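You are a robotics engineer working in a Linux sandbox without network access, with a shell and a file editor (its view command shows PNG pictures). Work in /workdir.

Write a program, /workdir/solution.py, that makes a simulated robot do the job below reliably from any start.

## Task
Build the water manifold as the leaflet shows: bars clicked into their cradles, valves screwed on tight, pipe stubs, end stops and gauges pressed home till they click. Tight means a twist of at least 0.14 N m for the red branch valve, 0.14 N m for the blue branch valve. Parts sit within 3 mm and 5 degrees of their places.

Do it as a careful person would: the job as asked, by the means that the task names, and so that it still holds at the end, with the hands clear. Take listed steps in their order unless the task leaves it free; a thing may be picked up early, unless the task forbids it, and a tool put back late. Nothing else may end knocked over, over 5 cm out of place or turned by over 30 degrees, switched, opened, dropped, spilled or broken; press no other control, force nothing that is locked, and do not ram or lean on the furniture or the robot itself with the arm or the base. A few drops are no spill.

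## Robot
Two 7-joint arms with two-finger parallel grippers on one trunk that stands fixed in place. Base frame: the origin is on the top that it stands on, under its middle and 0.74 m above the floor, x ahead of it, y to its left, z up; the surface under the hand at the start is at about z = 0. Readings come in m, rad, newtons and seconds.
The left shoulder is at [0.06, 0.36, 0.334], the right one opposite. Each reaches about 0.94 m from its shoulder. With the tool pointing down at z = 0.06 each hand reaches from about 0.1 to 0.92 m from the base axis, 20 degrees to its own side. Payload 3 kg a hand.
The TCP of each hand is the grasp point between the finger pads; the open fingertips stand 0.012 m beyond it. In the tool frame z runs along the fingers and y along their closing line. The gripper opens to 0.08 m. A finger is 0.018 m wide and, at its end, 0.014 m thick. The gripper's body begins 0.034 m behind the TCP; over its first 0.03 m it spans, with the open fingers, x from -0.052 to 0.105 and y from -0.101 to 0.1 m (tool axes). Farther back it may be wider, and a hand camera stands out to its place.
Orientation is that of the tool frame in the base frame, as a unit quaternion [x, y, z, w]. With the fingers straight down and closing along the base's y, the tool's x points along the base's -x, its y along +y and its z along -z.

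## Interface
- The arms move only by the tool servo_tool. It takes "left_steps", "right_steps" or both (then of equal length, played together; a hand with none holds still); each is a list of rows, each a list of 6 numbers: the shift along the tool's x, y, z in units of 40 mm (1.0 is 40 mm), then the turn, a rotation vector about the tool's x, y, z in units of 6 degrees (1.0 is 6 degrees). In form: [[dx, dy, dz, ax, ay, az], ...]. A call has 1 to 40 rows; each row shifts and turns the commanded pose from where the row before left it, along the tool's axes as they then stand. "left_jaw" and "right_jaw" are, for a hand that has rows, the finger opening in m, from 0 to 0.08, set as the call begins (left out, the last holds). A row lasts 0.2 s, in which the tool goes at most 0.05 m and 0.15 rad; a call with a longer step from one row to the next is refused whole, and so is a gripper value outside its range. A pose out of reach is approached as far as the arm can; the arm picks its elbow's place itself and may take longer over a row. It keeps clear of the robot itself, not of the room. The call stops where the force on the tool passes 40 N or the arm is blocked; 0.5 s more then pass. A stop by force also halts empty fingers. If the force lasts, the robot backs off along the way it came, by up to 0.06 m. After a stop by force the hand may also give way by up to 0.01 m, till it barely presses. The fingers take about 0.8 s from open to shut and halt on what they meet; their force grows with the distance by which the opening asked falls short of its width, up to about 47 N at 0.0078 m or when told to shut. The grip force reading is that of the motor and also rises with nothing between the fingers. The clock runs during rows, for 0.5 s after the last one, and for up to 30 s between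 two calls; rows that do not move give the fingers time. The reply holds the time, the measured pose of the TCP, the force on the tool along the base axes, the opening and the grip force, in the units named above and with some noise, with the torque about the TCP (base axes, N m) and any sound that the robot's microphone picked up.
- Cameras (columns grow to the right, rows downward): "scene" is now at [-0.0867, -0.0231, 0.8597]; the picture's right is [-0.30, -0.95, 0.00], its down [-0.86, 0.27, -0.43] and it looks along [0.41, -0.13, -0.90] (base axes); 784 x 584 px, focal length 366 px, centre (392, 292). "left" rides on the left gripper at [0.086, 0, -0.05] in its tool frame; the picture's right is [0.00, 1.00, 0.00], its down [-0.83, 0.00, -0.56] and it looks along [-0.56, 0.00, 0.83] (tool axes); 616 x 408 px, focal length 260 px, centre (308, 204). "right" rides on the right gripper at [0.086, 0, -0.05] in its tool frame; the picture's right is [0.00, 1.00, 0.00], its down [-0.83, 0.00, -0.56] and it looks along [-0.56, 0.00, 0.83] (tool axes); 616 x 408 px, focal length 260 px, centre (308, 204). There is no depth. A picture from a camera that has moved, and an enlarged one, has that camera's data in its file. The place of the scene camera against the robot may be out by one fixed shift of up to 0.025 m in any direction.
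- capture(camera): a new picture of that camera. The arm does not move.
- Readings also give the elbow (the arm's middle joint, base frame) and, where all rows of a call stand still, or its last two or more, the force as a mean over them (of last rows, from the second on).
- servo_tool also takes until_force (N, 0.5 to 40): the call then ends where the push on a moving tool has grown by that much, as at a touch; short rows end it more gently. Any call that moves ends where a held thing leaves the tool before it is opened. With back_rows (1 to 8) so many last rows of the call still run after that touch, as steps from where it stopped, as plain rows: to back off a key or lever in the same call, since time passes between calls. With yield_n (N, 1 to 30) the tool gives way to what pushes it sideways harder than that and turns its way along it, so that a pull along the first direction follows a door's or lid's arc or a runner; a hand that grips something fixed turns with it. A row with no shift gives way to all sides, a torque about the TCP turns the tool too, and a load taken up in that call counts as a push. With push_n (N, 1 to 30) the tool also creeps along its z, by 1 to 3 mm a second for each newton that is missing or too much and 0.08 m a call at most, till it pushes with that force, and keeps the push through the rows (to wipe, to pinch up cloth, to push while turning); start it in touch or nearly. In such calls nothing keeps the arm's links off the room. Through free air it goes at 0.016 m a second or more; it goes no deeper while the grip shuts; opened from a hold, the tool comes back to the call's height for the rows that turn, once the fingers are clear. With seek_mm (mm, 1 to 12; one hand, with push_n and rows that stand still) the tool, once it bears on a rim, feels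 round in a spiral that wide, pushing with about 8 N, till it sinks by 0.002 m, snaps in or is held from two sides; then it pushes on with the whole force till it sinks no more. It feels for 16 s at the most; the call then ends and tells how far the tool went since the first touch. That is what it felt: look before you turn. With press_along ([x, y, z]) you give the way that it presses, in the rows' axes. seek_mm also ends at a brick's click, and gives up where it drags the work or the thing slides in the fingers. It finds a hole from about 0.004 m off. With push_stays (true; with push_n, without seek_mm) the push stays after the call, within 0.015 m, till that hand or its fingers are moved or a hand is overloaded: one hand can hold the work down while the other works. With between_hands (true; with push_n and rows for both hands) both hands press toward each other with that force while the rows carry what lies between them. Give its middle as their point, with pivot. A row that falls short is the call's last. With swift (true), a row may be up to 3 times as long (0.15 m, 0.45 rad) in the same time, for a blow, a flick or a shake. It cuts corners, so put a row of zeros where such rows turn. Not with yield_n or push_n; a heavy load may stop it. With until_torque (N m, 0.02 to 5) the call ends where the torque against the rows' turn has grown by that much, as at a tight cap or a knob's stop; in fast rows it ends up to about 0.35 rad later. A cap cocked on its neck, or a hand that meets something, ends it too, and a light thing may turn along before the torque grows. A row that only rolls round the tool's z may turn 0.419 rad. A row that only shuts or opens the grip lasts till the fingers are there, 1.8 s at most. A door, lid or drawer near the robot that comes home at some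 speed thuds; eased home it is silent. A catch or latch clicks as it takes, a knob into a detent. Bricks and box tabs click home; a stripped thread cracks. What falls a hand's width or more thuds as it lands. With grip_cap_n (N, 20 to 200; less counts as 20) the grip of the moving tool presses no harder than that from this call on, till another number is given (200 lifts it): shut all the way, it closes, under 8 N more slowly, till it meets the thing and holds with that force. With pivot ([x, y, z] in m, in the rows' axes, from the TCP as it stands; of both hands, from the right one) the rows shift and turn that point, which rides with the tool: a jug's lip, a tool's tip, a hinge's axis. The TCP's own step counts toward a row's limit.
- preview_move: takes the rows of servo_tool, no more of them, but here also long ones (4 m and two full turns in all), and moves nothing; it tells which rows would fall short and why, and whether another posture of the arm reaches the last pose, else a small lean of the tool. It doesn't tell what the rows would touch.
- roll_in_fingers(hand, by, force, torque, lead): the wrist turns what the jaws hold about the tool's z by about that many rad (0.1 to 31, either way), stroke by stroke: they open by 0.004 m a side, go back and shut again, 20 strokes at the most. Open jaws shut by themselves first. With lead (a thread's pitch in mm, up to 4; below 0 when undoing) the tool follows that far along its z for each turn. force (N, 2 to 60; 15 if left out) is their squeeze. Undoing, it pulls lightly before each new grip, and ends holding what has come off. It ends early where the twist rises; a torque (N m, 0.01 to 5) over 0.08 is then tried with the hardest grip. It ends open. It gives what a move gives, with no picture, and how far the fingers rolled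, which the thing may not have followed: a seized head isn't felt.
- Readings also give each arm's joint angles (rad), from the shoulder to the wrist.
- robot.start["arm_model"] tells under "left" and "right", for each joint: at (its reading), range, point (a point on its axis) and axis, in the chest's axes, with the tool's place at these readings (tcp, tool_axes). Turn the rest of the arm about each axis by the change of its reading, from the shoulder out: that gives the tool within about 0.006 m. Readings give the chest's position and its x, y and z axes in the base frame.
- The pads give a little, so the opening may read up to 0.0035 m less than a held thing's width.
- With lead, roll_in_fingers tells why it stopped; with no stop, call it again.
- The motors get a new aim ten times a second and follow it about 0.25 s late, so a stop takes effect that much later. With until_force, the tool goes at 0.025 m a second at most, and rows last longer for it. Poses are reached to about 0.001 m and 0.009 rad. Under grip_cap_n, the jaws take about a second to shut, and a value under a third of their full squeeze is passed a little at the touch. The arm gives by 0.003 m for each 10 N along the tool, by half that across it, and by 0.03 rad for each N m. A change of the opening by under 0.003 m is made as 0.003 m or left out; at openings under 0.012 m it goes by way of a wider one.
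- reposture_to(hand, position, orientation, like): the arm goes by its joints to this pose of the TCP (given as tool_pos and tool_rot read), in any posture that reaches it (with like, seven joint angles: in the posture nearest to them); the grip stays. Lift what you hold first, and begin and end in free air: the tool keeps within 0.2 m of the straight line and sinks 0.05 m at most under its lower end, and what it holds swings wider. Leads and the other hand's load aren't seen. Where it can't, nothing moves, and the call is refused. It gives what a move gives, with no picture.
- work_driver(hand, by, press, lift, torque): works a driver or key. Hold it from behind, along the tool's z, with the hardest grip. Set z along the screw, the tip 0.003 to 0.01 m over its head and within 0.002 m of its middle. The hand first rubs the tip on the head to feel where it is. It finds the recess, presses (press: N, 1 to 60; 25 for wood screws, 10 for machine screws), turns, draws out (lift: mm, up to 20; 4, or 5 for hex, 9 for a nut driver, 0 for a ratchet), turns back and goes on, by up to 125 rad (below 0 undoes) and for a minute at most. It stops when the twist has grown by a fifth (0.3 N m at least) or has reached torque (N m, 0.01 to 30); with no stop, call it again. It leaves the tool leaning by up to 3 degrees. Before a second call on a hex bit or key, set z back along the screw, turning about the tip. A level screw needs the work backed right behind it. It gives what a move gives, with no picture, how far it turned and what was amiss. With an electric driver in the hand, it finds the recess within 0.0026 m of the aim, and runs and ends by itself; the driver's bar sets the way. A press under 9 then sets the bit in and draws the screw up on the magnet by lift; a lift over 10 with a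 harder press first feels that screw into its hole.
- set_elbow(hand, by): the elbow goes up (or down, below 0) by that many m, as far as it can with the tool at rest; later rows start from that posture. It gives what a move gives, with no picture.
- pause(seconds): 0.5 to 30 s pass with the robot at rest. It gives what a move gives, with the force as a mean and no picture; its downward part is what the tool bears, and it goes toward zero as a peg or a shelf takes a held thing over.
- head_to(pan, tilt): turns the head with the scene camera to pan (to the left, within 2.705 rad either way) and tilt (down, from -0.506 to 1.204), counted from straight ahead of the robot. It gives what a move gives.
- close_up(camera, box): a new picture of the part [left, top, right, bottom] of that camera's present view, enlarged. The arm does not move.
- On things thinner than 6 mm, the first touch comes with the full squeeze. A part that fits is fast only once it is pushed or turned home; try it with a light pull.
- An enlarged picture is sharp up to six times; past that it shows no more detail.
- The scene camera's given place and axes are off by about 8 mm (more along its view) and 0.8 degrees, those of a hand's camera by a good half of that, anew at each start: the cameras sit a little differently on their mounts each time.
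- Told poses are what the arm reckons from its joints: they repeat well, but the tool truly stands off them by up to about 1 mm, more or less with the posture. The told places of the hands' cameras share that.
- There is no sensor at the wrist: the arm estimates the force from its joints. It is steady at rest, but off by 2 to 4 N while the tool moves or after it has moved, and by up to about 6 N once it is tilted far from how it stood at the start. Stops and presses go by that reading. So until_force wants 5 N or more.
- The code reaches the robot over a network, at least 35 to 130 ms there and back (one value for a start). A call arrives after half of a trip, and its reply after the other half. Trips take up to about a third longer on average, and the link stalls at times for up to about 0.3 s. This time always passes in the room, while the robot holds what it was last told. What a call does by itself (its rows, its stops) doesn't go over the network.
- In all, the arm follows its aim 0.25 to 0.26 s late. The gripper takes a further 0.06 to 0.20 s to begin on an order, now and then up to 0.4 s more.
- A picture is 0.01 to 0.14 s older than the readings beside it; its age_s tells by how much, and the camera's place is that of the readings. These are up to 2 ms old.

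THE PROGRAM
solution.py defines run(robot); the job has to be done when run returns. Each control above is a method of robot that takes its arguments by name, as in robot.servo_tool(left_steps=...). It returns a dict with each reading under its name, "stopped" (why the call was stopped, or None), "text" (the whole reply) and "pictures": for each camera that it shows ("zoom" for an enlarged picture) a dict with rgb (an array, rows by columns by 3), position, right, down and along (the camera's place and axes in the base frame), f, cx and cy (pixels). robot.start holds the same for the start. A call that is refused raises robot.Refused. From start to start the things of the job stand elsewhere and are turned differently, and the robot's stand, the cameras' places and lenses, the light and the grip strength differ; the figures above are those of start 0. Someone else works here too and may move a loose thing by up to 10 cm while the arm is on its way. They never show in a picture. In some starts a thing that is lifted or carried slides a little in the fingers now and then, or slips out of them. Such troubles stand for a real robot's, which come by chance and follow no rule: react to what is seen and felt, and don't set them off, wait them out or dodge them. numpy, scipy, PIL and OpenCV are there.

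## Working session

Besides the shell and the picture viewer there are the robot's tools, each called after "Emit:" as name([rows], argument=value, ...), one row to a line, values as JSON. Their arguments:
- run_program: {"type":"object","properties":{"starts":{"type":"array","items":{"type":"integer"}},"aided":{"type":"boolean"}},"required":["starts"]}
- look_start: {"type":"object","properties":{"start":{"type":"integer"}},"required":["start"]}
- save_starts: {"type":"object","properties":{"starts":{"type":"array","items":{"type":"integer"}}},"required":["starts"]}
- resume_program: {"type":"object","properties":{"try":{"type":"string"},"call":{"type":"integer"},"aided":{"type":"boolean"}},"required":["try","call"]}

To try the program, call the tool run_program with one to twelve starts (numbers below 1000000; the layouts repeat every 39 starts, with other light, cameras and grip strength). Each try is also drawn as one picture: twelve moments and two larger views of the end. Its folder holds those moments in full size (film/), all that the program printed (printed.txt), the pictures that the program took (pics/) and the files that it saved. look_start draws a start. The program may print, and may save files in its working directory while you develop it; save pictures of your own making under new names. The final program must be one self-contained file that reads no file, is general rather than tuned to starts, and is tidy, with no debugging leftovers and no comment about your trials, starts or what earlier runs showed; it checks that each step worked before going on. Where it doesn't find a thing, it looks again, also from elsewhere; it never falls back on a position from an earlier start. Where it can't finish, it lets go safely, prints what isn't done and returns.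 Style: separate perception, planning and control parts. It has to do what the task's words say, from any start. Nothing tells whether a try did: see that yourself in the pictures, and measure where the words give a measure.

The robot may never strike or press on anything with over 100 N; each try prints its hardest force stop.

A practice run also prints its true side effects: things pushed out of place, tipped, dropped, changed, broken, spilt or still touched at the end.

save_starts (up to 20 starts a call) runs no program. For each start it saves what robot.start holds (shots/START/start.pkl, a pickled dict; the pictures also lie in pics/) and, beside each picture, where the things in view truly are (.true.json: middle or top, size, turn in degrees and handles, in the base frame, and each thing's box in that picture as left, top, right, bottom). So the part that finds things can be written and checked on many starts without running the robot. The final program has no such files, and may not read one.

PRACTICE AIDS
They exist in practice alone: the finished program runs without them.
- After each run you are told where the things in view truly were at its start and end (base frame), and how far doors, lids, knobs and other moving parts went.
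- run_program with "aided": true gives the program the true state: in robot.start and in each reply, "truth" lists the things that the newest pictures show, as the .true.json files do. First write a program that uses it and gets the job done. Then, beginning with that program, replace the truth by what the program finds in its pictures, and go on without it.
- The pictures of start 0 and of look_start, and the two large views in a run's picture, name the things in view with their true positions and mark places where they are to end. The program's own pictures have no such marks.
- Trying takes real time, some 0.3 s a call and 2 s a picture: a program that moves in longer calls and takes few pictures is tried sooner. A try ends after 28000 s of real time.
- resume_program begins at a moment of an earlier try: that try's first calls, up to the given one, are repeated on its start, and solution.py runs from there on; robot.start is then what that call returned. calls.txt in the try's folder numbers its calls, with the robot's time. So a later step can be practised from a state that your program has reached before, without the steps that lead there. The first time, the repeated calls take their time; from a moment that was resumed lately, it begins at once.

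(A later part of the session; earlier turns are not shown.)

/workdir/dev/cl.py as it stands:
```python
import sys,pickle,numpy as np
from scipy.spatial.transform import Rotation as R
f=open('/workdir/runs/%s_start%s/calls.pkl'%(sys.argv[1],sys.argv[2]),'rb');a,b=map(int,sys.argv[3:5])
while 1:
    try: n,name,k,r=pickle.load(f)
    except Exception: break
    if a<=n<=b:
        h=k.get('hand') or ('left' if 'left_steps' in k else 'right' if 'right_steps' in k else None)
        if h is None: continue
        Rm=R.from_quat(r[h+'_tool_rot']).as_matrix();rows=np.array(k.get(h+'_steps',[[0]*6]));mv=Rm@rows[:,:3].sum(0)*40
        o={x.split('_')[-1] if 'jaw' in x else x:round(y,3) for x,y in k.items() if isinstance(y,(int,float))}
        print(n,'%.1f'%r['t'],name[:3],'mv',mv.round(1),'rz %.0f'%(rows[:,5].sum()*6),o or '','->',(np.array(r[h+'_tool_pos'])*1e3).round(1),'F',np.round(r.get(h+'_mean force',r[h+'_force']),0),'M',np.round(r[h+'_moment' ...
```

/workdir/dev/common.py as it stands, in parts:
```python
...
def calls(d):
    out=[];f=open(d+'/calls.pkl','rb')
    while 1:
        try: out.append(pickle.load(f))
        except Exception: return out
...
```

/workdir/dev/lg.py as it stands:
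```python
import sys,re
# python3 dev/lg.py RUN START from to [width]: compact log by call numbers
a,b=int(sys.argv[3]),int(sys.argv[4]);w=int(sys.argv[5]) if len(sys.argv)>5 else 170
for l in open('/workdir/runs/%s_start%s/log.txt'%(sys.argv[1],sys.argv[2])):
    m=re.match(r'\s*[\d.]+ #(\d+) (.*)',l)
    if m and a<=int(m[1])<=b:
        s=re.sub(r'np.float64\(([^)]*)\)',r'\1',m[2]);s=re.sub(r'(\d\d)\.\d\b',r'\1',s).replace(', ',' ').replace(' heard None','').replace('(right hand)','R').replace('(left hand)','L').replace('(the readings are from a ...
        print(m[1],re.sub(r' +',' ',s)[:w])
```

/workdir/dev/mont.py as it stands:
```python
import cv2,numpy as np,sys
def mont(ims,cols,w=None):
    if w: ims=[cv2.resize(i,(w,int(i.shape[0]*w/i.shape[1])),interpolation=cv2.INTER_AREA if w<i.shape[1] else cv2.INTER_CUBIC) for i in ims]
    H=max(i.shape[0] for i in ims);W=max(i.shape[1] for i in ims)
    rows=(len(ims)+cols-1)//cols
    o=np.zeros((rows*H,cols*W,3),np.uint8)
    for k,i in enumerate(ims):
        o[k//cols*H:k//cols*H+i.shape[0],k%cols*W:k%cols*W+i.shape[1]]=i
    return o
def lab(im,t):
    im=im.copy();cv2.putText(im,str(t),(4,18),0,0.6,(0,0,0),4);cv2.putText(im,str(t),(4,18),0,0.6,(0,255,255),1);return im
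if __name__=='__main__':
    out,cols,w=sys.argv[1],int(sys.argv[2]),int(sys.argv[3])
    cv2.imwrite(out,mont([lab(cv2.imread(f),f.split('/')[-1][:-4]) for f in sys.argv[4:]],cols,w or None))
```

```bash
cd /workdir && python3 dev/cl.py 044 45 544 612 | cut -c1-150 | grep -v "rz 20 " ; echo; python3 dev/cl.py 044 45 549 566 | cut -c1-150
```

```text
545 763.3 ser mv [0. 0. 0.] rz 25  -> [ 361.4 -148.7  156.9] F [-2. -1. -0.] M [ 0.1  -0.28  0.07] w36.0  
546 765.7 ser mv [  1.   -1.  -45.6] rz 0 {'until_force': 9} -> [ 362.4 -149.4  111. ] F [-0.  1.  1.] M [-0.12  0.11  0.15] w36.0  
547 766.9 ser mv [ 0. -0.  0.] rz 0  -> [ 362.3 -149.4  111.3] F [-0.  1.  1.] M [-0.12  0.1   0.15] w36.0  
548 767.7 ser mv [0. 0. 0.] rz 0  -> [ 362.3 -149.4  111.2] F [-0.  1.  1.] M [-0.13  0.11  0.15] w36.0  
549 769.1 ser mv [0. 0. 0.] rz 0 {'grip_cap_n': 28, 'jaw': 0.0} -> [ 362.4 -149.8  111.3] F [-0.  0.  1.] M [-0.07  0.04  0.15] w22.8  
550 770.5 ser mv [ 0.   0.  -1.5] rz 0  -> [ 362.4 -149.8  111.3] F [-1.  2.  3.] M [-0.02  0.04  0.15] w22.8  
564 787.1 ser mv [0. 0. 0.] rz 0 {'grip_cap_n': 200, 'jaw': 0.036} -> [ 362.1 -150.4  110.1] F [-3.  0.  1.] M [-0.1  -0.29  0.14] w36.0  
565 788.6 ser mv [ 0.  -0.   2.2] rz 0  -> [ 362.  -150.   112.1] F [-3. -1.  0.] M [ 0.09 -0.29  0.08] w36.0  
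566 791.6 ser mv [0. 0. 0.] rz -270  -> [ 362.3 -149.8  112. ] F [0. 0. 1.] M [ 0.02 -0.02  0.05] w36.0  
567 793.0 ser mv [0. 0. 0.] rz 0 {'grip_cap_n': 28, 'jaw': 0.0} -> [ 362.4 -149.7  112.1] F [ 0. -1.  1.] M [ 0.02 -0.06  0.05] w22.8  
568 794.4 ser mv [ 0.   0.  -1.5] rz 0  -> [ 362.4 -149.7  112.1] F [-0.  0.  4.] M [ 0.08 -0.04  0.04] w22.8  
583 812.6 ser mv [0. 0. 0.] rz 0 {'grip_cap_n': 200, 'jaw': 0.036} -> [ 362.3 -149.6  110.5] F [-3.  1.  1.] M [-0.11 -0.33  0.02] w36.0  
584 814.0 ser mv [ 0.  -0.   2.3] rz 0  -> [ 361.9 -150.4  112.7] F [-2.  2.  1.] M [-0.15 -0.24  0.05] w36.0  
585 817.1 ser mv [0. 0. 0.] rz -270  -> [ 362.1 -150.4  112.9] F [-0.  0. -1.] M [ 0.05 -0.04  0.03] w36.0  
586 818.5 ser mv [0. 0. 0.] rz 0 {'grip_cap_n': 28, 'jaw': 0.0} -> [ 362.1 -149.9  112.8] F [-1.  2. -1.] M [0.11 0.01 0.03] w22.8  
587 819.9 ser mv [-0.   0.  -1.5] rz 0  -> [ 362.1 -149.9  112.8] F [-1.  2.  1.] M [ 0.03 -0.1   0.04] w22.8  
601 836.5 ser mv [0. 0. 0.] rz 0 {'grip_cap_n': 200, 'jaw': 0.036} -> [ 362.1 -149.8  111.4] F [-1. -0.  2.] M [-0.04 -0.07  0.12] w36.0  
602 837.9 ser mv [0.  0.  2.2] rz 0  -> [ 362.3 -150.   113.4] F [-1.  0.  1.] M [-0.05 -0.06  0.04] w36.0  
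603 840.9 ser mv [0. 0. 0.] rz -270  -> [ 362.7 -149.7  113.8] F [-1.  1. -1.] M [-0.12 -0.18  0.03] w36.0  
604 842.3 ser mv [0. 0. 0.] rz 0 {'grip_cap_n': 28, 'jaw': 0.0} -> [ 362.6 -149.9  113.8] F [-1.  1. -1.] M [-0.04 -0.32  0.05] w22.8  
605 843.7 ser mv [-0.  -0.  -1.5] rz 0  -> [ 362.6 -149.9  113.8] F [-2.  2.  1.] M [-0.02 -0.29  0.06] w22.8  

549 769.1 ser mv [0. 0. 0.] rz 0 {'grip_cap_n': 28, 'jaw': 0.0} -> [ 362.4 -149.8  111.3] F [-0.  0.  1.] M [-0.07  0.04  0.15] w22.8  
550 770.5 ser mv [ 0.   0.  -1.5] rz 0  -> [ 362.4 -149.8  111.3] F [-1.  2.  3.] M [-0.02  0.04  0.15] w22.8  
551 771.7 ser mv [-0.  -0.4 -0.1] rz 20  -> [ 362.4 -149.9  111.2] F [-0.  2.  4.] M [-0.19 -0.1   0.18] w22.8  
552 772.9 ser mv [-0.  -0.1 -0.1] rz 20  -> [ 362.4 -149.9  111. ] F [0. 1. 6.] M [ 0.09 -0.02  0.01] w22.8  
553 774.1 ser mv [ 0.   0.  -0.1] rz 20  -> [ 362.3 -150.2  111. ] F [-1.  2.  4.] M [-0.14 -0.04  0.07] w22.8  
554 775.3 ser mv [-0.2 -0.2 -0.1] rz 20  -> [ 362.3 -150.2  110.9] F [-1.  1.  3.] M [-0.12  0.04  0.15] w22.8  
555 776.5 ser mv [-0.   0.  -0.1] rz 20  -> [ 362.2 -150.2  110.8] F [1. 0. 4.] M [0.06 0.   0.05] w22.8  
556 777.7 ser mv [-0.1  0.  -0.1] rz 20  -> [ 362.1 -150.2  110.7] F [-1.  2.  4.] M [ 0.02  0.03 -0.07] w22.8  
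557 778.9 ser mv [-0.1  0.  -0.1] rz 20  -> [ 362.  -150.2  110.6] F [-1.  2.  5.] M [ 0.   -0.09  0.13] w22.8  
558 780.1 ser mv [-0.1  0.  -0.1] rz 20  -> [ 362.  -150.1  110.5] F [1. 1. 4.] M [0.15 0.15 0.25] w22.8  
559 781.4 ser mv [ 0.   0.1 -0.1] rz 20  -> [ 362.  -150.1  110.4] F [-1. -1. -0.] M [ 0.22 -0.3   0.09] w22.8  
560 782.5 ser mv [-0.  -0.  -0.1] rz 20  -> [ 362.  -150.1  110.3] F [-0. -1.  2.] M [ 0.12  0.08 -0.01] w22.8  
561 783.8 ser mv [-0.  -0.  -0.1] rz 20  -> [ 362.  -150.   110.2] F [1. 1. 1.] M [0.02 0.17 0.04] w22.8  
562 785.0 ser mv [ 0.   0.1 -0.1] rz 20  -> [ 362.1 -149.9  110.1] F [-1.  1. -1.] M [-0.17 -0.06  0.09] w22.8  
563 786.2 ser mv [ 0.1  0.1 -0.1] rz 20  -> [ 362.1 -149.9  110. ] F [-3. -0.  1.] M [-0.02 -0.3   0.1 ] w22.8  
564 787.1 ser mv [0. 0. 0.] rz 0 {'grip_cap_n': 200, 'jaw': 0.036} -> [ 362.1 -150.4  110.1] F [-3.  0.  1.] M [-0.1  -0.29  0.14] w36.0  
565 788.6 ser mv [ 0.  -0.   2.2] rz 0  -> [ 362.  -150.   112.1] F [-3. -1.  0.] M [ 0.09 -0.29  0.08] w36.0  
566 791.6 ser mv [0. 0. 0.] rz -270  -> [ 362.3 -149.8  112. ] F [0. 0. 1.] M [ 0.02 -0.02  0.05] w36.0  
```

```bash
cd /workdir && cat > dev/t_round.py <<'E'
import sys,pickle,glob,numpy as np
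from scipy.spatial.transform import Rotation as R
rows_=[]
for d in sorted(glob.glob('/workdir/runs/044_start*')):
    f=open(d+'/calls.pkl','rb');last={}
    while 1:
        try: n,name,k,r=pickle.load(f)
        except Exception: break
        h=k.get('hand') or ('left' if 'left_steps' in k else 'right' if 'right_steps' in k else None)
        if h is None: continue
        p=np.array(r[h+'_tool_pos']);Rm=R.from_quat(r[h+'_tool_rot']).as_matrix()
        if name=='servo_tool' and h in last and not r['stopped'] and last[h][2] and 'push_n' not in k:
            rows=np.array(k[h+'_steps'])
            if np.abs(rows[:,3:]).sum()<0.3 and p[2]>0.14 and last[h][0][2]>0.14:
                want=rows[:,:3].sum(0)*40;got=Rm.T@(p-last[h][0])*1e3
                rows_.append((len(rows),want,got,np.round(rows[:,:3],2).sum(0)*40,np.round(rows[:,:3],3).sum(0)*40))
        last[h]=(p,Rm,not r['stopped'])
W,G,R2,R3=[np.array([x[i] for x in rows_]) for i in (1,2,3,4)]
print(len(W))
for nm,X in (('exact',W),('r2',R2),('r3',R3)): print(nm,np.median(np.abs(G-X),0).round(3),np.sqrt(np.mean(np.clip(G-X,-2,2)**2,0)).round(3))
e=(R2-W).ravel();y=np.clip(G-W,-2,2).ravel();print('slope',e@y/(e@e))
E
timeout 200 python3 dev/t_round.py
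```

```text
3386
exact [0.136 0.114 0.501] [0.328 0.294 0.819]
r2 [0.137 0.113 0.501] [0.352 0.307 0.836]
r3 [0.137 0.117 0.51 ] [0.329 0.294 0.819]
slope -0.35524867981245534
```

```bash
cd /workdir && ls runs/044_start43 | grep -v "^o0\|^o1\|^o2" | head -20; cat dev/t_yaw2.py; python3 dev/lg.py 044 43 1626 1800 | head -30; python3 dev/lg.py 044 60 1293 1420 | head -30; python3 dev/lg.py 044 61 2149 2200 | head -30
```

```text
calls.pkl
calls.txt
dump.pkl
film
film.png
log.txt
pics
printed.txt
scene.pkl
scene_last.pkl
solution.py
import sys,re,glob
for d in sorted(glob.glob('/workdir/runs/%s_start*'%sys.argv[1])):
    L=open(d+'/log.txt',errors='replace').read().split('\n');out=[];cur=None
    for l in L:
        if 'PLAN' in l and 'valve' in l and ' mount ' in l: cur=['#'+l.split('#')[1].split()[0],'L%.0f'%eval(re.search(r'lean (\[.*?\])',l)[1])[1]];out.append(cur)
        elif 'PLAN' in l: cur=None
        elif cur is not None:
            if 'took w' in l: cur.append('w%.1f'%(float(l.split('took w')[1].split()[0])*1e3))
            if ' hold ' in l: cur.append('h%.1f'%float(l.rsplit(',',1)[1].strip(' ]')))
            for k in ('SEEK','pop','RESTART','FORCED','SETBACK','passed'):
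                if k in l: cur.append(k)
            if re.search(r'#\d+\s+valve ',l): cur.append('<%.1f>'%float(l.rsplit(',',1)[1].strip(' ]')))
            if 'drove' in l: cur.append('D(%s)'%l.split('drove ')[1])
    for c in out:
        if len(c)>2 and (len(sys.argv)<3 or any(k in c for k in('RESTART','SETBACK'))): print(d.split('start')[1],*c)
1626 PLAN red valve 1s left mount red valve [220 731 29] w 24 lean [0.0 0.0] to [267 330 105] cost 8.6
1631  approach ([-0.2 -0.4 0.0] [0.0 0.0 -6.3])
1636  took w 0.0243 47
1637 REFUSED reposture_to it found no way there; nothing moved
1645  hold 0.71 [0.3 0.0 0.9] [-0.0 -0.1 -0.9]
1645  aim part-nominal [0.7 -0.3 0.0] tool [268 330 105]
1649  hold 0.79 [-0.3 0.0 0.2] [-0.0 -0.1 1.6]
1649  aim part-nominal [0.8 0.0 0.0] tool [268 330 106]
1656  on: above 5.3 F [-7.1 -0.7 12]
1660  release at home+ [-0.9 -0.6 5.3] [0.0 0.2 0.2]
1662  turning ('right' [-115 160] 3.8)
1662 SCREW red valve [267 330 48]
1680  valve 0.00 [-0.5 -0.2 6.5] [0.0 0.0 -9.0]
1680  RESTART
1706  valve 0.00 [-0.5 -0.5 6.2] [0.0 0.0 0.3]
1790  drove 1 True 3.06
1798  valve 0.00 [-0.4 0.1 1.6] [0.0 0.0 -2.2]
1798  screwed True 3.06
1798 PLAN blue short stub 2s right mount blue short stub [382 -19 40] w 16 lean [0.0 0.0] to [362 330 146] cost 2.1
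1293 PLAN red valve 2s right mount red valve [538 -208 29] w 24 lean [0.0 0.0] to [267 250 105] cost 2.4
1299  approach ([0.2 0.7 0.0] [0.0 0.0 9.7])
1304  took w 0.0238 39
1312  hold 0.76 [-1.1 -0.1 1.6] [0.3 -2.1 -0.8]
1312  aim part-nominal [0.7 -0.1 -0.0] tool [269 249 107]
1316  hold 0.84 [1.0 0.1 -0.6] [0.3 1.1 -0.8]
1316  aim part-nominal [0.8 0.2 0.0] tool [268 250 106]
1327  servo row 3 R: it sank and bears again or is held from two sides pos [268 249 111] F [0.1 -0.5 4.6] w 0.023
1327  SEEK left 4.7 [0.3 -0.6 4.7]
1327  on: above 4.7 F [-1.5 -1.1 8.7]
1334  release at home+ [0.4 -0.8 4.7] [0.8 0.4 0.3]
1336  turning ('right' [-95 210] 2.0)
1336 SCREW red valve [267 250 48]
1346  valve 0.00 [-0.0 -0.0 5.4] [0.0 0.0 -1.7]
2149 PLAN red valve 1s right mount red valve [218 75 29] w 24 lean [15 15] to [268 -169 105] cost 8.1
2155  approach ([0.3 1.1 0.1] [0.5 -0.0 -1.9])
2160  took w 0.0229 43
2167  hold 0.54 [-0.6 0.2 0.2] [-0.0 -0.1 -0.0]
2167  aim part-nominal [1.1 -0.5 -0.0] tool [268 -170 105]
2171  hold 0.56 [-0.2 0.1 0.2] [-0.0 -0.0 -0.0]
2171  aim part-nominal [0.9 -0.4 -0.0] tool [268 -170 105]
2178  on: above 5.3 F [-1.0 2.7 6.6]
2181  release at home+ [0.6 0.7 5.3] [-0.0 0.0 0.1]
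2183  turning None
2183 SETBACK right no hand has room to turn the red valve w 0.0366
2184  turning None
2184 SETBACK right no hand has room to turn the red valve w 0.0366
2185  turning None
2185 SETBACK right no hand has room to turn the red valve w 0.0366
2186  turning None
2186 SETBACK right no hand has room to turn the red valve w 0.0366
2186  turning None
2186 SETBACK right no hand has room to turn the red valve w 0.0366
2186  turning None
2186 SETBACK right no hand has room to turn the red valve w 0.0366
2190 END ['blue valve' 'red valve' 'blue short stub' 'red long stub' 'end stop' 'gauge'] real 4136 cpu 390
```

```bash
cd /workdir && cat src/48_plan.py
```

```text
# ======================================================================================
# Planning: the leaflet's steps, and the moves that take a part to its place
# ======================================================================================

# How far each part's lower end lies under the rim of what it goes on, when it is home.
DEPTHS = {"bar": 15.5 * MM, "valve": STUD_TOP - BAR_TOP, "short stub": 20 * MM, "long stub": 20 * MM,
          "end stop": 19.5 * MM, "gauge": 19.5 * MM}
PICK_LIFT = 0.07
# Where a bar may be pressed, the best first: on a stud or between two.
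BAR_SPOTS = [(x * MM, y * MM, BAR_TOP if x % 80 else STUD_TOP) for x, y in
             ((0, 0), (40, 8), (40, -8), (-40, 8), (-40, -8), (80, 0), (-80, 0))]


@dataclass(eq=False)
class Place:
    """Where a part belongs, on which other place, and how far that step has got."""
    part: Thing
    base: "Place" = None
    clicks: int = 0  # the count of clicks at which the part is home
    turns: float = 0.0  # how far it has been screwed
    tight: bool = False
    done: bool = False

    @property
    def bar(self):
        return self.base.bar if self.base else self.part

    @property
    def goals(self):
        """The poses that are as good as the part's own."""
        turns = {"bar": (0, np.pi), "valve": (0,)}.get(self.part.kind, ALL_ROUND)
        return self.part.pose @ spin(EZ, np.array(turns))


def leaflet_steps(board):
    """The places in the leaflet's order; the long stubs go at opposite ends of the two rows."""
    places = []

    def add(kind, colour, pose, base):
        places.append(Place(Thing(kind, colour, pose), base))
        return places[-1]
    for colour, x in reversed(ROWS.items()):
        bar = add("bar", colour, board.pose @ shift(x, 0, CRADLE_FLOOR) @ spin(EZ, np.pi / 2), None)
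        for k in (-1, 0, 1):
            valve = add("valve", colour, bar.part.pose @ shift(k * STUD_PITCH, 0, BAR_TOP) @ spin(EZ, np.pi / 2), bar)
            kind = "long stub" if k == (1 if colour == RED else -1) else "short stub"
            stub = add(kind, colour, valve.part.pose @ shift(z=VALVE_TOP - DEPTHS[kind]), valve)
            cap = ("gauge", WHITE) if kind == "long stub" else ("end stop", BRASS)
            add(*cap, stub.part.pose @ shift(z=LENGTHS[kind] - DEPTHS[cap[0]]), stub)
    return sorted(places, key=lambda p: list(DEPTHS).index(p.part.kind))


@dataclass
class Move:
    """One hand takes a thing and leaves it in a new pose; `way` is "mount", "carry" or "slide"."""
    thing: Thing
    grasp: Grasp
    pick: Station
    drop: Station
    way: str

    def __post_init__(self):
        self.hand = self.pick.hand
        self.target = self.drop.tool @ self.grasp.hold
        self.cost = self.grasp.cost + self.pick.cost + self.drop.cost


def unreadiness(pose):
    """How many quarter turns it takes to stand a thing up."""
    return int(pose[2, 2] < 0.8) + int(pose[2, 2] < -0.8)


def difference(thing, a, b):
    """How unlike two poses of a thing are; 1 stands for about 8 cm or 80 degrees."""
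    angle = np.arccos(np.clip(a[:3, 2] @ b[:3, 2], -1, 1)) if thing.kind in ROUND else gap(a, b)[1]
    return 12 * np.linalg.norm(carry(a, thing.shape.middle) - carry(b, thing.shape.middle)) + 0.7 * angle


def varied(moves, count=3):
    """The best few of some moves that differ in where or how they leave a thing, and don't leave it as it is."""
    found = []
    for move in sorted(moves, key=lambda m: m.cost):
        if len(found) < count and difference(move.thing, move.target, move.thing.pose) > 0.5 and all(
                difference(move.thing, move.target, m.target) > 1 for m in found):
            found.append(move)
    return found


def rested(thing, grasp, righted):
    """The tool pose that sets a thing down on the origin, turned toward upright or as it was; None if none does."""
    thing = Thing(thing.kind, thing.colour, grasp.tool @ grasp.hold)
    if not righted:
        turn = turn_onto(thing.pose[:3, :3] @ at_rest(thing.kind, thing.pose, 0)[2, :3], EZ)
    elif thing.axis[2] < -0.8:
        turn = spin(grasp.tool[:3, 1], np.copysign(80 * DEG, -grasp.tool[2, 0]))
    else:
        turn = turn_onto(thing.axis, EZ)
    closing = (turn @ grasp.tool)[:3, 1]
    if abs(closing[2]) > 0.1:
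        if righted:
            return None
        turn = turn_onto(closing, closing * (1 - EZ)) @ turn  # the thing rolls into its rest by itself
    turn = spin(EZ, -heading((turn @ grasp.tool)[:3, 1])) @ turn
    tool, bottom = turn @ grasp.tool, carry(turn, thing.points)[:, 2].min()
    fall = max(bottom + TIP_GAP - carry(tool, Load(grasp.opening).shape.corners)[:, 2].min(), 0)
    stands = thing.kind != "end stop" and not unreadiness(turn @ thing.pose)
    if fall > (1 if stands else 6) * MM or lean_of(tool) > 70 * DEG:
        return None
    return shift(*-carry(turn, thing.middle)[:2], fall - bottom) @ tool


class Workspace:
    """What one hand can do with one thing among the others."""

    def __init__(self, planner, hand, thing, others, cramped=False):
        self.planner, self.hand, self.thing, self.others, self.cramped = planner, hand, thing, others, cramped
        self.room = planner.room(hand, others)

    def picks(self):
        """The grasps that the hand can get to, with their stations, the best first."""
        room, found = self.planner.room(self.hand, self.others + [self.thing]), []
        ways = sorted(grasps(self.thing, self.cramped), key=lambda g: g.width)
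        for opening, group in itertools.groupby(ways, lambda g: g.opening):
            group = list(group)
            found += zip(group, self.planner.stations(room, [g.tool for g in group], opening, PICK_LIFT))
        return sorted((p for p in found if p[1]), key=lambda p: p[0].cost + p[1].cost)

    def moves(self, options, lift, way):
        """Moves for a list of options, each a grasp, its station, the tool pose to end in, and a cost."""
        found = []
        for opening in {option[0].opening for option in options}:
            group = [option for option in options if option[0].opening == opening]
            drops = self.planner.stations(self.room, [option[2] for option in group], opening, lift)
            for (grasp, pick, _, cost), drop in zip(group, drops):
                if drop:
                    drop.cost += cost
                    found.append(Move(self.thing, grasp, pick, drop, way))
        return found

    def mountings(self, place, most_lean):
        picks = [(grasp, pick) for grasp, pick in self.picks if grasp.lifts]
        if self.thing.kind in ROUND:  # of the grasps that hold it alike, the best will do
            holds = [tuple(grasp.hold[:3, 2:].round(3).ravel()) for grasp, _ in picks]
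            picks = [picks[k] for k, hold in enumerate(holds) if holds.index(hold) == k]
        options = [(grasp, pick, tool, 5 * lean_of(tool)) for grasp, pick in picks
                   for tool in place.goals @ inverse(grasp.hold) if lean_of(tool) < most_lean and abs(tool[2, 1]) < 0.1]
        batches = (self.moves(options[k:k + 72], DEPTHS[self.thing.kind] + 0.03, "mount") for k in range(0, 288, 72))
        return sorted(next(filter(None, batches), []), key=lambda m: m.cost)[:2]

    def spots(self, fitters, count=8):
        """Open places in easy reach of this arm and of one that goes on from there, with their costs."""
        def stretch(arm):
            return ((np.linalg.norm(grid - arm.foot[:2], axis=1) - 0.45) / 0.2) ** 2
        scene = self.planner.scene
        grid = np.stack(np.meshgrid(*(np.arange(a, b, 0.02) for a, b in zip(*scene.bench))), -1).reshape(-1, 2)
        grid = grid[within(grid, scene.bench, 0.09) & (grid[:, 0] > 0.17)]
        free = KDTree(self.room.points[:, :2]).query(grid)[0]
        cost = 4 * np.exp(-(free - 0.04) / 0.04) + np.linalg.norm(grid - self.thing.middle[:2], axis=1)
        from_ends = np.abs(grid[:, 1:] - scene.bench[:, 1]).min(1)  # of the bench, where a thing could roll off
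        cost += 2 * np.exp(-(from_ends - 0.09) / 0.07)
        cost += stretch(self.room.arm) + np.min([stretch(arm) for arm in fitters or [self.room.arm]], axis=0)
        cost[free < 0.04] = np.inf
        found = []
        while len(found) < count and np.isfinite(cost.min()):
            found.append((np.r_[grid[cost.argmin()], 0], cost.min()))
            cost[np.linalg.norm(grid - found[-1][0][:2], axis=1) < 0.09] = np.inf
        if self.thing.kind == "bar" and fitters:
            found += [(carry(scene.board.pose, (0, y, BOARD_TOP)), 2.0) for y in (0, 0.04, -0.04)]
        return found

    def set_downs(self, righted, fitters):
        rests = [(grasp, pick, rested(self.thing, grasp, righted)) for grasp, pick in self.picks if grasp.lifts]
        rests = [(*r, 15 * max(lean_of(r[2]) - 56 * DEG, 0)) for r in rests if r[2] is not None]
        options, spots = [], self.spots(fitters) if rests else []
        for grasp, pick, rest, steep in sorted(rests, key=lambda r: r[0].cost + r[1].cost + r[3])[:4]:
            points = Load(grasp.opening, self.thing, grasp.hold).points
            for (spot, cost), yaw in itertools.product(spots, ALL_ROUND[::2]):
                tool = shift(*spot) @ spin(EZ, yaw) @ rest
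                placed = carry(tool, points)
                free = self.room.nearest(placed[placed[:, 2] > spot[2] * 2.2], 0.06).min()
                if free > 0.012 and within(placed, self.room.bench, 0.04).all():
                    options.append((grasp, pick, tool, steep + cost + 2 * np.exp(-(free - 0.012) / 0.015)))
        return varied(self.moves(options, 0.05, "carry"))

    def slides(self):
        """Moves that pull the thing along the bench into the open."""
        options, arm = [], self.room.arm
        for grasp, pick in self.picks[:2]:
            load = Load(grasp.width, self.thing, grasp.hold)
            steps = np.array([(d * flat(a), turn) for d in (0.05, 0.1, 0.16) for a in ALL_ROUND[::2]
                              for turn in (0, 0.5, -0.5)], dtype=object)
            offsets, turns = np.stack(steps[:, 0]), steps[:, 1].astype(float)
            q, ok = np.tile(pick.low, (len(steps), 1)), np.ones(len(steps), bool)
            least = min(self.room.nearest(self.thing.points).min() - 1 * MM, 6 * MM)
            for share in np.linspace(0, 1, 13)[1:]:
                tools = frame(p=share * offsets) @ spin(EZ, share * turns, grasp.tool[:3, 3]) @ grasp.tool
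                q, reached = arm.follow(q, tools)
                points = carry(tools, load.points)
                free = self.room.nearest(points).min(1)
                ok &= reached & (arm.margin(q) > 0.02) & (self.room.link_clearance(q, load) > 0) & (free > least)
                ok &= (self.room.hand_clearance(tools, load)[0] > 2 * MM) & within(points, self.room.bench, 0.02).all(1)
            options += [(grasp, pick, tool, 4 * np.exp(-room / 0.015)) for tool, room in zip(tools[ok], free[ok])]
        return varied(self.moves(options, 0.05, "slide"), 4)

    def passable(self, move):
        """Whether the thing can be taken from the one station to the other."""
        load = Load(move.grasp.width, move.thing, move.grasp.hold)
        return move.way == "slide" or Router(self.room, load, move.pick.posture, move.drop.posture).route() is not None


class Planner:
    """Chooses the next move from what is known of the room."""

    def __init__(self, arms, scene, posture_of):
        self.arms, self.scene, self.posture_of = arms, scene, posture_of
        self.shunned = []  # stations that did not work out

    def room(self, hand, things):
        return Room(self.arms[hand], things, self.arms[other(hand)].balls(PARKS), self.scene.bench)

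    def stations(self, room, tools, opening, lift):
        """Stations for some tool poses; those near ones that did not work out cost more, and in the end drop out."""
        def marked(station):
            gaps = [gap(station.tool, bad.tool) for bad in self.shunned if bad.hand == station.hand]
            failures = sum(distance < 0.03 and angle < 0.5 for distance, angle in gaps)
            return replace(station, cost=station.cost + 3 * failures) if failures < 4 else None
        found = stations(room, np.array(tools).reshape(-1, 4, 4), Load(opening), lift, self.posture_of(room.arm.hand))
        return [station and marked(station) for station in found]

    def over(self, point, others, opening, tilt=np.eye(4), lift=0.05):
        """For each hand, its stations all round a point: straight down at it, or tilted from there."""
        tools = frame(pointing_down(ALL_ROUND), point) @ tilt
        return {hand: list(filter(None, self.stations(self.room(hand, others), tools, opening, lift)))
                for hand in HANDS}

    def pressing_station(self, part):
        """A station where the tips of the shut fingers bear on a mounted part; None if there is none."""
        spots, best = BAR_SPOTS if part.kind == "bar" else [part.shape.corners[:, 2].max() * EZ], None
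        for spot, lean in itertools.product(spots, np.array([0, 20, 40, 50]) * DEG):
            extra = 50 * abs(spot[0]) + 3 * lean
            if best is None or extra < best.cost:
                on_tips = spin(EY, lean) @ shift(9 * MM * (lean > 0), 0, -12 * MM)
                found = self.over(carry(part.pose, spot), without(self.scene.things, part), 0.0, on_tips)
                best = cheapest([best] + [replace(s, cost=s.cost + extra) for s in itertools.chain(*found.values())])
        return best

    def free_roll(self, station, opening):
        """How far a hand can roll back and on at a station, by its last joint alone."""
        room, load = self.room(station.hand, self.scene.things), Load(opening)
        arm, rolls = room.arm, np.arange(-60, 61) * 5 * DEG
        q = station.low + np.outer(rolls, np.eye(7)[6] * (arm.axes[6] @ arm.tool[:3, 2]))
        clear = (q[:, 6] > arm.low[6] + 0.15) & (q[:, 6] < arm.high[6] - 0.15)
        clear[clear] = room.link_clearance(q[clear], load) > 0
        clear[clear] = np.isfinite(crowding(room, station.tool @ spin(EZ, rolls[clear]), load, station.lift))
        back, on = (np.argmin(np.r_[side, False]) for side in (clear[59::-1], clear[61:]))
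        return rolls[60 - back], rolls[60 + on]

    def turning_station(self, point, opening):
        """A station over a point where a hand has room to roll, with that room; None if there is none."""
        for lift in (0.05, 0.025):
            found = self.over(point, self.scene.things, opening, lift=lift).values()
            handiest = [station for own in found for station in sorted(own, key=lambda s: s.cost)[:9:2]]
            options = [(station, *self.free_roll(station, opening)) for station in handiest]
            options = [(station, back, on) for station, back, on in options if on - back > 79 * DEG]
            if options:
                return min(options, key=lambda o: o[0].cost + 10 / (o[2] - o[1]))
        return None

    def fitters(self, place, others):
        """The arms that can work at a place."""
        point = carry(place.part.pose, TOP_GRIPS[place.part.kind][0] * EZ)
        found = [self.over(point, others, 0.04, spin(EY, lean * DEG)) for lean in (0, 30)]
        return [self.arms[hand] for hand in HANDS if max(len(f[hand]) for f in found) > 3]

    def plan(self, thing, place, others, spare, patience=None, cramped=False):
        """The first move of a thing's way to its place, with up to `spare` moves that only shift it.

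        Without a place, the thing is just put out of the way.
        """
        spaces = {hand: Workspace(self, hand, thing, others, cramped) for hand in HANDS}
        patience = patience or itertools.repeat(True, 24)

        def leads_on(move, left):
            floor = max(carry(move.target, thing.shape.corners)[:, 2].min(), 0)
            moved = Thing(thing.kind, thing.colour, at_rest(thing.kind, move.target, floor))
            return next(patience, False) and self.plan(moved, place, others, left, patience)

        def first(moves_of, left=None):
            for move in sorted((m for space in spaces.values() for m in moves_of(space)), key=lambda m: m.cost):
                if spaces[move.hand].passable(move) and (left is None or not place or leads_on(move, left)):
                    return move
            return None
        heavy = thing.kind in ("bar", "valve")
        move = place and first(lambda space: space.mountings(place, (31 if heavy else 63) * DEG))
        if move or (standing(thing) and not spare):
            return move
        fitters = self.fitters(place, others) if place else []
        if not standing(thing) and thing.kind not in LENGTHS:
            move = first(lambda space: space.set_downs(True, fitters), spare)
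        if not move and place and thing.kind == "bar":
            move = first(lambda space: space.mountings(place, 63 * DEG))
        if not move and spare:
            move = first(lambda space: space.set_downs(False, fitters), spare - 1) or first(Workspace.slides, spare - 1)
        return move

    def parts_for(self, place):
        """The loose parts that fit a place: first any that lie on the board, then the handiest."""
        def order(part):
            return not self.scene.on_board(part), unreadiness(part.pose), np.linalg.norm(part.middle - wanted.middle)
        wanted = place.part
        return sorted((t for t in self.scene.loose if (t.kind, t.colour) == (wanted.kind, wanted.colour)), key=order)

    def next_move(self, place):
        """A move for the handiest part of the right kind, else one that clears a neighbour away."""
        parts = self.parts_for(place)
        neighbours = [t for t in self.scene.loose if t.kind != "rack" and not t.racked and t not in parts and any(
            np.linalg.norm(t.middle - part.middle) < 0.06 + part.shape.radius + t.shape.radius for part in parts)]
        strays = list(filter(self.scene.on_board, parts))
        tries = [(t, place, spare) for group in (strays, parts[len(strays):]) for spare in (0, 1, 2) for t in group]
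        return self.first_of(tries + [(t, None, 1) for t in parts + neighbours])

    def first_of(self, tries):
        """The first move that any of some tries (thing, place, spare moves) leads to; cramped grasps come last."""
        moves = (self.plan(thing, place, without(self.scene.things, thing), spare, cramped=cramped)
                 for cramped in (False, True) for thing, place, spare in tries)
        return next(filter(None, moves), None)

    def hemmed_in(self, places):
        """The loose parts by the board that the manifold will keep the hands from, once it has grown."""
        board, order = self.scene.board, list(DEPTHS)
        for thing in [t for t in self.scene.loose if t.kind in ("valve", "end stop", "gauge")]:
            if board.shape.distance(carry(inverse(board.pose), thing.points)).min() < 0.09:
                kinds = order[:order.index(thing.kind) + 1]
                built = self.scene.fixed + [p.part for p in places if p.part.kind in kinds]
                if not any(g.cost + s.cost < 8 for hand in HANDS for g, s in Workspace(self, hand, thing, built).picks):
                    yield thing
```

```bash
cd /workdir && python3 dev/lg.py 044 61 1414 1720 | head -50; python3 dev/lg.py 044 60 1346 1440 | head
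```

```text
1414  approach None
1414 PLAN red valve 1s left mount red valve [217 75 29] w 24 lean [0.0 0.0] to [268 -249 105] cost 4.3
1418  approach ([-0.3 0.2 0.0] [0.0 0.0 -2.4])
1423  took w 0.0229 42
1433  hold 0.72 [0.7 0.0 0.5] [-0.0 -0.0 -0.0]
1433  aim part-nominal [0.5 0.0 0.0] tool [268 -249 105]
1437  hold 0.73 [-0.0 0.0 0.0] [-0.0 -0.1 -0.0]
1437  aim part-nominal [0.7 -0.4 0.0] tool [268 -250 105]
1445  on: above 5.7 F [-0.4 3.1 7.8]
1448  release at home+ [-0.3 0.3 5.6] [-0.1 -0.4 -0.2]
1450  turning ('left' [-210 95] 2.0)
1450 SCREW red valve [268 -249 48]
1460  valve 0.00 [-0.8 0.4 5.5] [0.0 0.0 0.2]
1539  drove 1 True 3.06
1547  valve 0.00 [-0.6 0.4 0.4] [0.0 0.0 -0.7]
1547  screwed True 3.06
1547 PLAN red valve 7s left carry red valve [556 129 14] w 24 lean [44 46] to [243 54 60] cost 5.3
1555  approach ([0.3 0.2 0.3] [0.0 0.0 -0.0])
1560  took w 0.0244 42
1563  repos stopped L: the held thing left the tool heard thud pos [318 34 185] F [-0.6 -0.3 -0.4] w 0.0
1563 SETBACK left the left arm was stopped: stopped L: the held thing left the tool; the commanded pose is now the measured one w 0.0
1564 LOOK_OVER [318 34 185]
1583  update new [('red valve' [378 97 17] 0.0)] gone []
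1583  STRAYS 0s [] missing {}
1583 PLAN red valve 9s NONE
1583 LOOK_OVER [378 97 17]
1601  STRAYS 0s [] missing {}
1601 PLAN red valve 10s NONE
1601 LOOK_OVER [438 157 17]
1619  STRAYS 0s [] missing {}
1619 PLAN red valve 9s NONE
1619 LOOK_OVER [338 37 17]
1637  STRAYS 0s [] missing {}
1637 PLAN red valve 10s NONE
1637 PLAN red valve 10s NONE
1637 LOOK_OVER [379 97 17]
1655  STRAYS 0s [] missing {}
1655 PLAN red valve 9s NONE
1655 LOOK_OVER [438 157 17]
1673  STRAYS 0s [] missing {}
1673 PLAN red valve 9s NONE
1673 LOOK_OVER [338 38 17]
1691  STRAYS 0s [] missing {}
1691 PLAN red valve 8s NONE
1691 PLAN blue short stub 1s right mount blue short stub [372 -530 40] w 16 lean [0.0 0.0] to [362 -169 146] cost 2.7
1701  approach ([-1.3 -1.3 0.0] [0.0 0.0 0.1])
1706  took w 0.0159 43
1713  hold 0.93 [1.0 0.4 -0.2] [-0.0 0.1 -0.0]
1713  aim part-nominal [0.4 0.3 -0.0] tool [363 -168 145]
1717  hold 0.98 [0.2 -0.1 -0.0] [-0.0 0.0 0.0]
1346  valve 0.00 [-0.0 -0.0 5.4] [0.0 0.0 -1.7]
1424  drove 1 True 3.0
1432  valve 0.00 [-0.0 0.1 0.3] [0.0 0.0 4.6]
```

```bash
cd /workdir && ls runs/044_start61/o15* runs/044_start61/o16* ; cat dev/t_plan2.py; cat dev/common.py; python3 dev/lg.py 044 61 1717 2149 | grep -a "PLAN\|SETB" | head -30
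```

```text
runs/044_start61/o1583_stray.jpg
runs/044_start61/o1583_upd.jpg
runs/044_start61/o1601_stray.jpg
runs/044_start61/o1619_stray.jpg
runs/044_start61/o1637_stray.jpg
runs/044_start61/o1655_stray.jpg
runs/044_start61/o1673_stray.jpg
runs/044_start61/o1691_stray.jpg
from t_plan import *
_nm=Planner.next_move;offs=[]
def nm(s,p):
    m=_nm(s,p)
    if m and m.way=='mount' and m.thing.kind=='valve': offs.append('%d/%d'%(round((heading(m.grasp.hold[1,:3])%NECK_FLATS-NECK_FLATS/2)/DEG),round(lean_of(m.drop.tool)/DEG)))
    return m
Planner.next_move=nm
for s in map(int,sys.argv[1:]):
    offs.clear();t0=time.time();out=dry(*scene_of(s),only=['bar','valve']);print(s,round(time.time()-t0),offs,' | '.join(out),flush=True)
import sys,glob,json,pickle,time,os
sys.path.insert(0,'/workdir/dev')
from mont import mont,lab
for _f in sorted(glob.glob('/workdir/src/*.py')): exec(compile(open(_f).read(),_f,'exec'))
def loadpic(f):
    f=f.rsplit('.',1)[0] if f.endswith(('.png','.json')) else f
    d=json.load(open(f+'.json'))
    d={k:(np.array(v) if isinstance(v,list) else v) for k,v in d.items()}
    d['rgb']=np.ascontiguousarray(cv2.imread(f+'.png')[...,::-1]);return d
PAL=np.array([[60,90,60],[110,150,190],[0,220,255],[0,0,255],[255,60,0],[255,255,255],[110,110,110],[255,0,255]],float)
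def showclass(v): return (np.moveaxis(v.share,0,-1)/255@PAL[:7]).clip(0,255).astype('u1')
def overlay(v,things,im=None,others=None,col=(0,255,0),k=1):
    im=np.ascontiguousarray(v.rgb[...,::-1]) if im is None else im
    if k!=1 and im.shape[1]==v.size[0]: im=cv2.resize(im,None,fx=k,fy=k,interpolation=cv2.INTER_CUBIC)
    for t in things:
        P,n,i=outline(v,t,others or things,count=900)
        for u in (v.project(P)+.5)*k-.5: im[int(round(u[1])),int(round(u[0]))]=col
    return im
def wire(v,things,im=None,col=(255,0,255),k=1):
    im=np.ascontiguousarray(v.rgb[...,::-1]) if im is None else im
    if k!=1 and im.shape[1]==v.size[0]: im=cv2.resize(im,None,fx=k,fy=k,interpolation=cv2.INTER_CUBIC)
    for t in things:
        for s in t.shape.solids:
            c=carry(t.pose,s.corners)
            if v.local(c)[:,2].min()<0.005: continue
            u=cv2.convexHull(((v.project(c)+.5)*k-.5).astype('f4'))
            cv2.polylines(im,[(u*16).astype('i4')],True,col,1,cv2.LINE_AA,4)
    return im
def load_survey(d):
    D=pickle.load(open(d+'/survey.pkl','rb'))
    shots={h:[[Shot(dict(p,rgb=cv2.imdecode(p['rgb'],1)),o,b) for p,o,b in l] for l in D['shots'][h]] for h in HANDS}
    cams={}
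    for h in HANDS:
        c=Camera.__new__(Camera);c.on_tool=D['on_tool'][h];c.mount=np.eye(4);c.cast=0.;cams[h]=c
    return D,shots,cams
def truth_of(s):
    out=[]
    for f in glob.glob('/workdir/shots/%d/pics/*.true.json'%(s%39)):
        for t in json.load(open(f))['things']:
            if not any(u['name']==t['name'] and np.linalg.norm(np.subtract(u['centre'],t['centre']))<0.005 for u in out): out.append(t)
    return out
def kind_of(name):
    w=name.split();return {'bar':'bar','valve':'valve','stub':w[0]+' stub','stop':'end stop','gauge':'gauge','holder':'rack'}.get(w[-1])
def draw(things,k=500):
    im=np.zeros((int(.95*k),int(1.9*k),3),'u1');f=lambda p:np.c_[(0.95-p[:,1])*k,(0.82-p[:,0])*k]
    for t in things:
        for s in t.shape.solids:
            cv2.polylines(im,[(cv2.convexHull(f(carry(t.pose,s.corners)).astype('f4'))*16).astype('i4')],True,PAL[s.colour].tolist(),1,cv2.LINE_AA,4)
    return im
def load_scene(f,s):
    start=pickle.load(open('/workdir/shots/%d/start.pkl'%(s%39),'rb'));arms={h:Arm(start,h) for h in HANDS}
    sc=Scene([a.foot for a in arms.values()]);sc.unseen=[]
    for t in [Thing(*t) for t in pickle.load(open(f,'rb'))]:
        if t.kind=='board': sc.set_board(t)
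        elif t.kind=='leaflet': sc.fixed.append(t)
        elif t.kind not in('mast','arm foot'): sc.loose.append(t)
    return arms,sc
np.set_printoptions(precision=3,suppress=True,linewidth=200)
def picture_of(d,nums):
    fs=sorted(glob.glob(d+'/pics/*.png'),key=lambda f:int(f.split('/')[-1].split('_')[0]))[3:];ps=[loadpic(fs[n]) for n in nums]
    if len(ps)==4: return {**ps[0],'rgb':np.vstack([np.hstack([ps[0]['rgb'],ps[1]['rgb']]),np.hstack([ps[2]['rgb'],ps[3]['rgb']])])}
    return ps[0]
def told(p): return frame(Rotation.from_matrix(np.transpose([p['right'],p['down'],p['along']])).as_matrix(),p['position'])
def calls(d):
    out=[];f=open(d+'/calls.pkl','rb')
    while 1:
        try: out.append(pickle.load(f))
        except Exception: return out
def view_of(d,spec):
    nums,mount,cast,fingers,balls=spec;cast=np.array([-.6,-.66])*cast if np.isscalar(cast) else cast;p=picture_of(d,nums);v=View(p,told(p)@mount if mount[2,2]>.9 else mount,cast);v.mask_robot(fingers,balls);return v
def crop(v,im,p,r=.06,n=300):
    u=v.project(p);h=max(int(r*v.f/v.local(p)[2]),10)
    M=np.array([[n/2/h,0,n/2-u[0]*n/2/h],[0,n/2/h,n/2-u[1]*n/2/h]]);return cv2.warpAffine(im,M,(n,n),flags=cv2.INTER_CUBIC)
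def dumps(d):
    out=[];f=open(d+'/dump.pkl','rb')
    while 1:
        try: out.append(pickle.load(f))
        except Exception: return out
PARKED=PARKS[0]
def mid_scene(things,s):
    """A scene from dumped things; those at their places count as mounted."""
    pickle.dump(things,open('/tmp/_s%d.pkl'%os.getpid(),'wb'));arms,sc=load_scene('/tmp/_s%d.pkl'%os.getpid(),s);places=leaflet_steps(sc.board)
    for p in places:
        t=next((t for t in sc.loose if t.kind==p.part.kind and np.allclose(t.pose,p.part.pose,atol=1e-6)),None)
        if t: sc.loose.remove(t);sc.mounted.append(p.part);p.done=True
    return arms,sc,places
1734 PLAN red short stub 2s left mount red short stub [425 -2.8 40] w 16 lean [0.0 0.0] to [268 -329 146] cost 5.0
1787 PLAN red short stub 1s left mount red short stub [424 57 40] w 16 lean [0.0 0.0] to [268 -249 146] cost 2.4
1845 PLAN blue long stub 1s right mount blue long stub [386 -650 55] w 16 lean [0.0 0.0] to [362 -329 176] cost 3.8
1893 PLAN end stop 1s right mount end stop [496 45 12] w 24 lean [0.0 0.0] to [362 -169 154] cost 2.8
1939 PLAN end stop 1s right mount end stop [444 -553 12] w 24 lean [15 15] to [268 -329 154] cost 12
1985 PLAN end stop 1s right mount end stop [453 -613 12] w 24 lean [15 15] to [268 -249 154] cost 9.2
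2028 PLAN gauge 2s left mount gauge [442 -206 20] w 42 lean [0.0 0.0] to [362 -329 199] cost 3.6
2093 SETBACK left no hand has room to turn the blue valve w 0.0551
2094 SETBACK left no hand has room to turn the blue valve w 0.0551
2094 SETBACK left no hand has room to turn the blue valve w 0.0551
2094 SETBACK left no hand has room to turn the blue valve w 0.0551
2094 SETBACK left no hand has room to turn the blue valve w 0.0551
2094 SETBACK left no hand has room to turn the blue valve w 0.0551
2094 PLAN red valve 11s left carry red valve [378 97 17] w 31 lean [15 15] to [250 30 16] cost 9.6
2117 PLAN red valve 5s right carry red valve [238 55 17] w 24 lean [44 46] to [219 73 60] cost 7.1
2149 PLAN red valve 1s right mount red valve [218 75 29] w 24 lean [15 15] to [268 -169 105] cost 8.1
```

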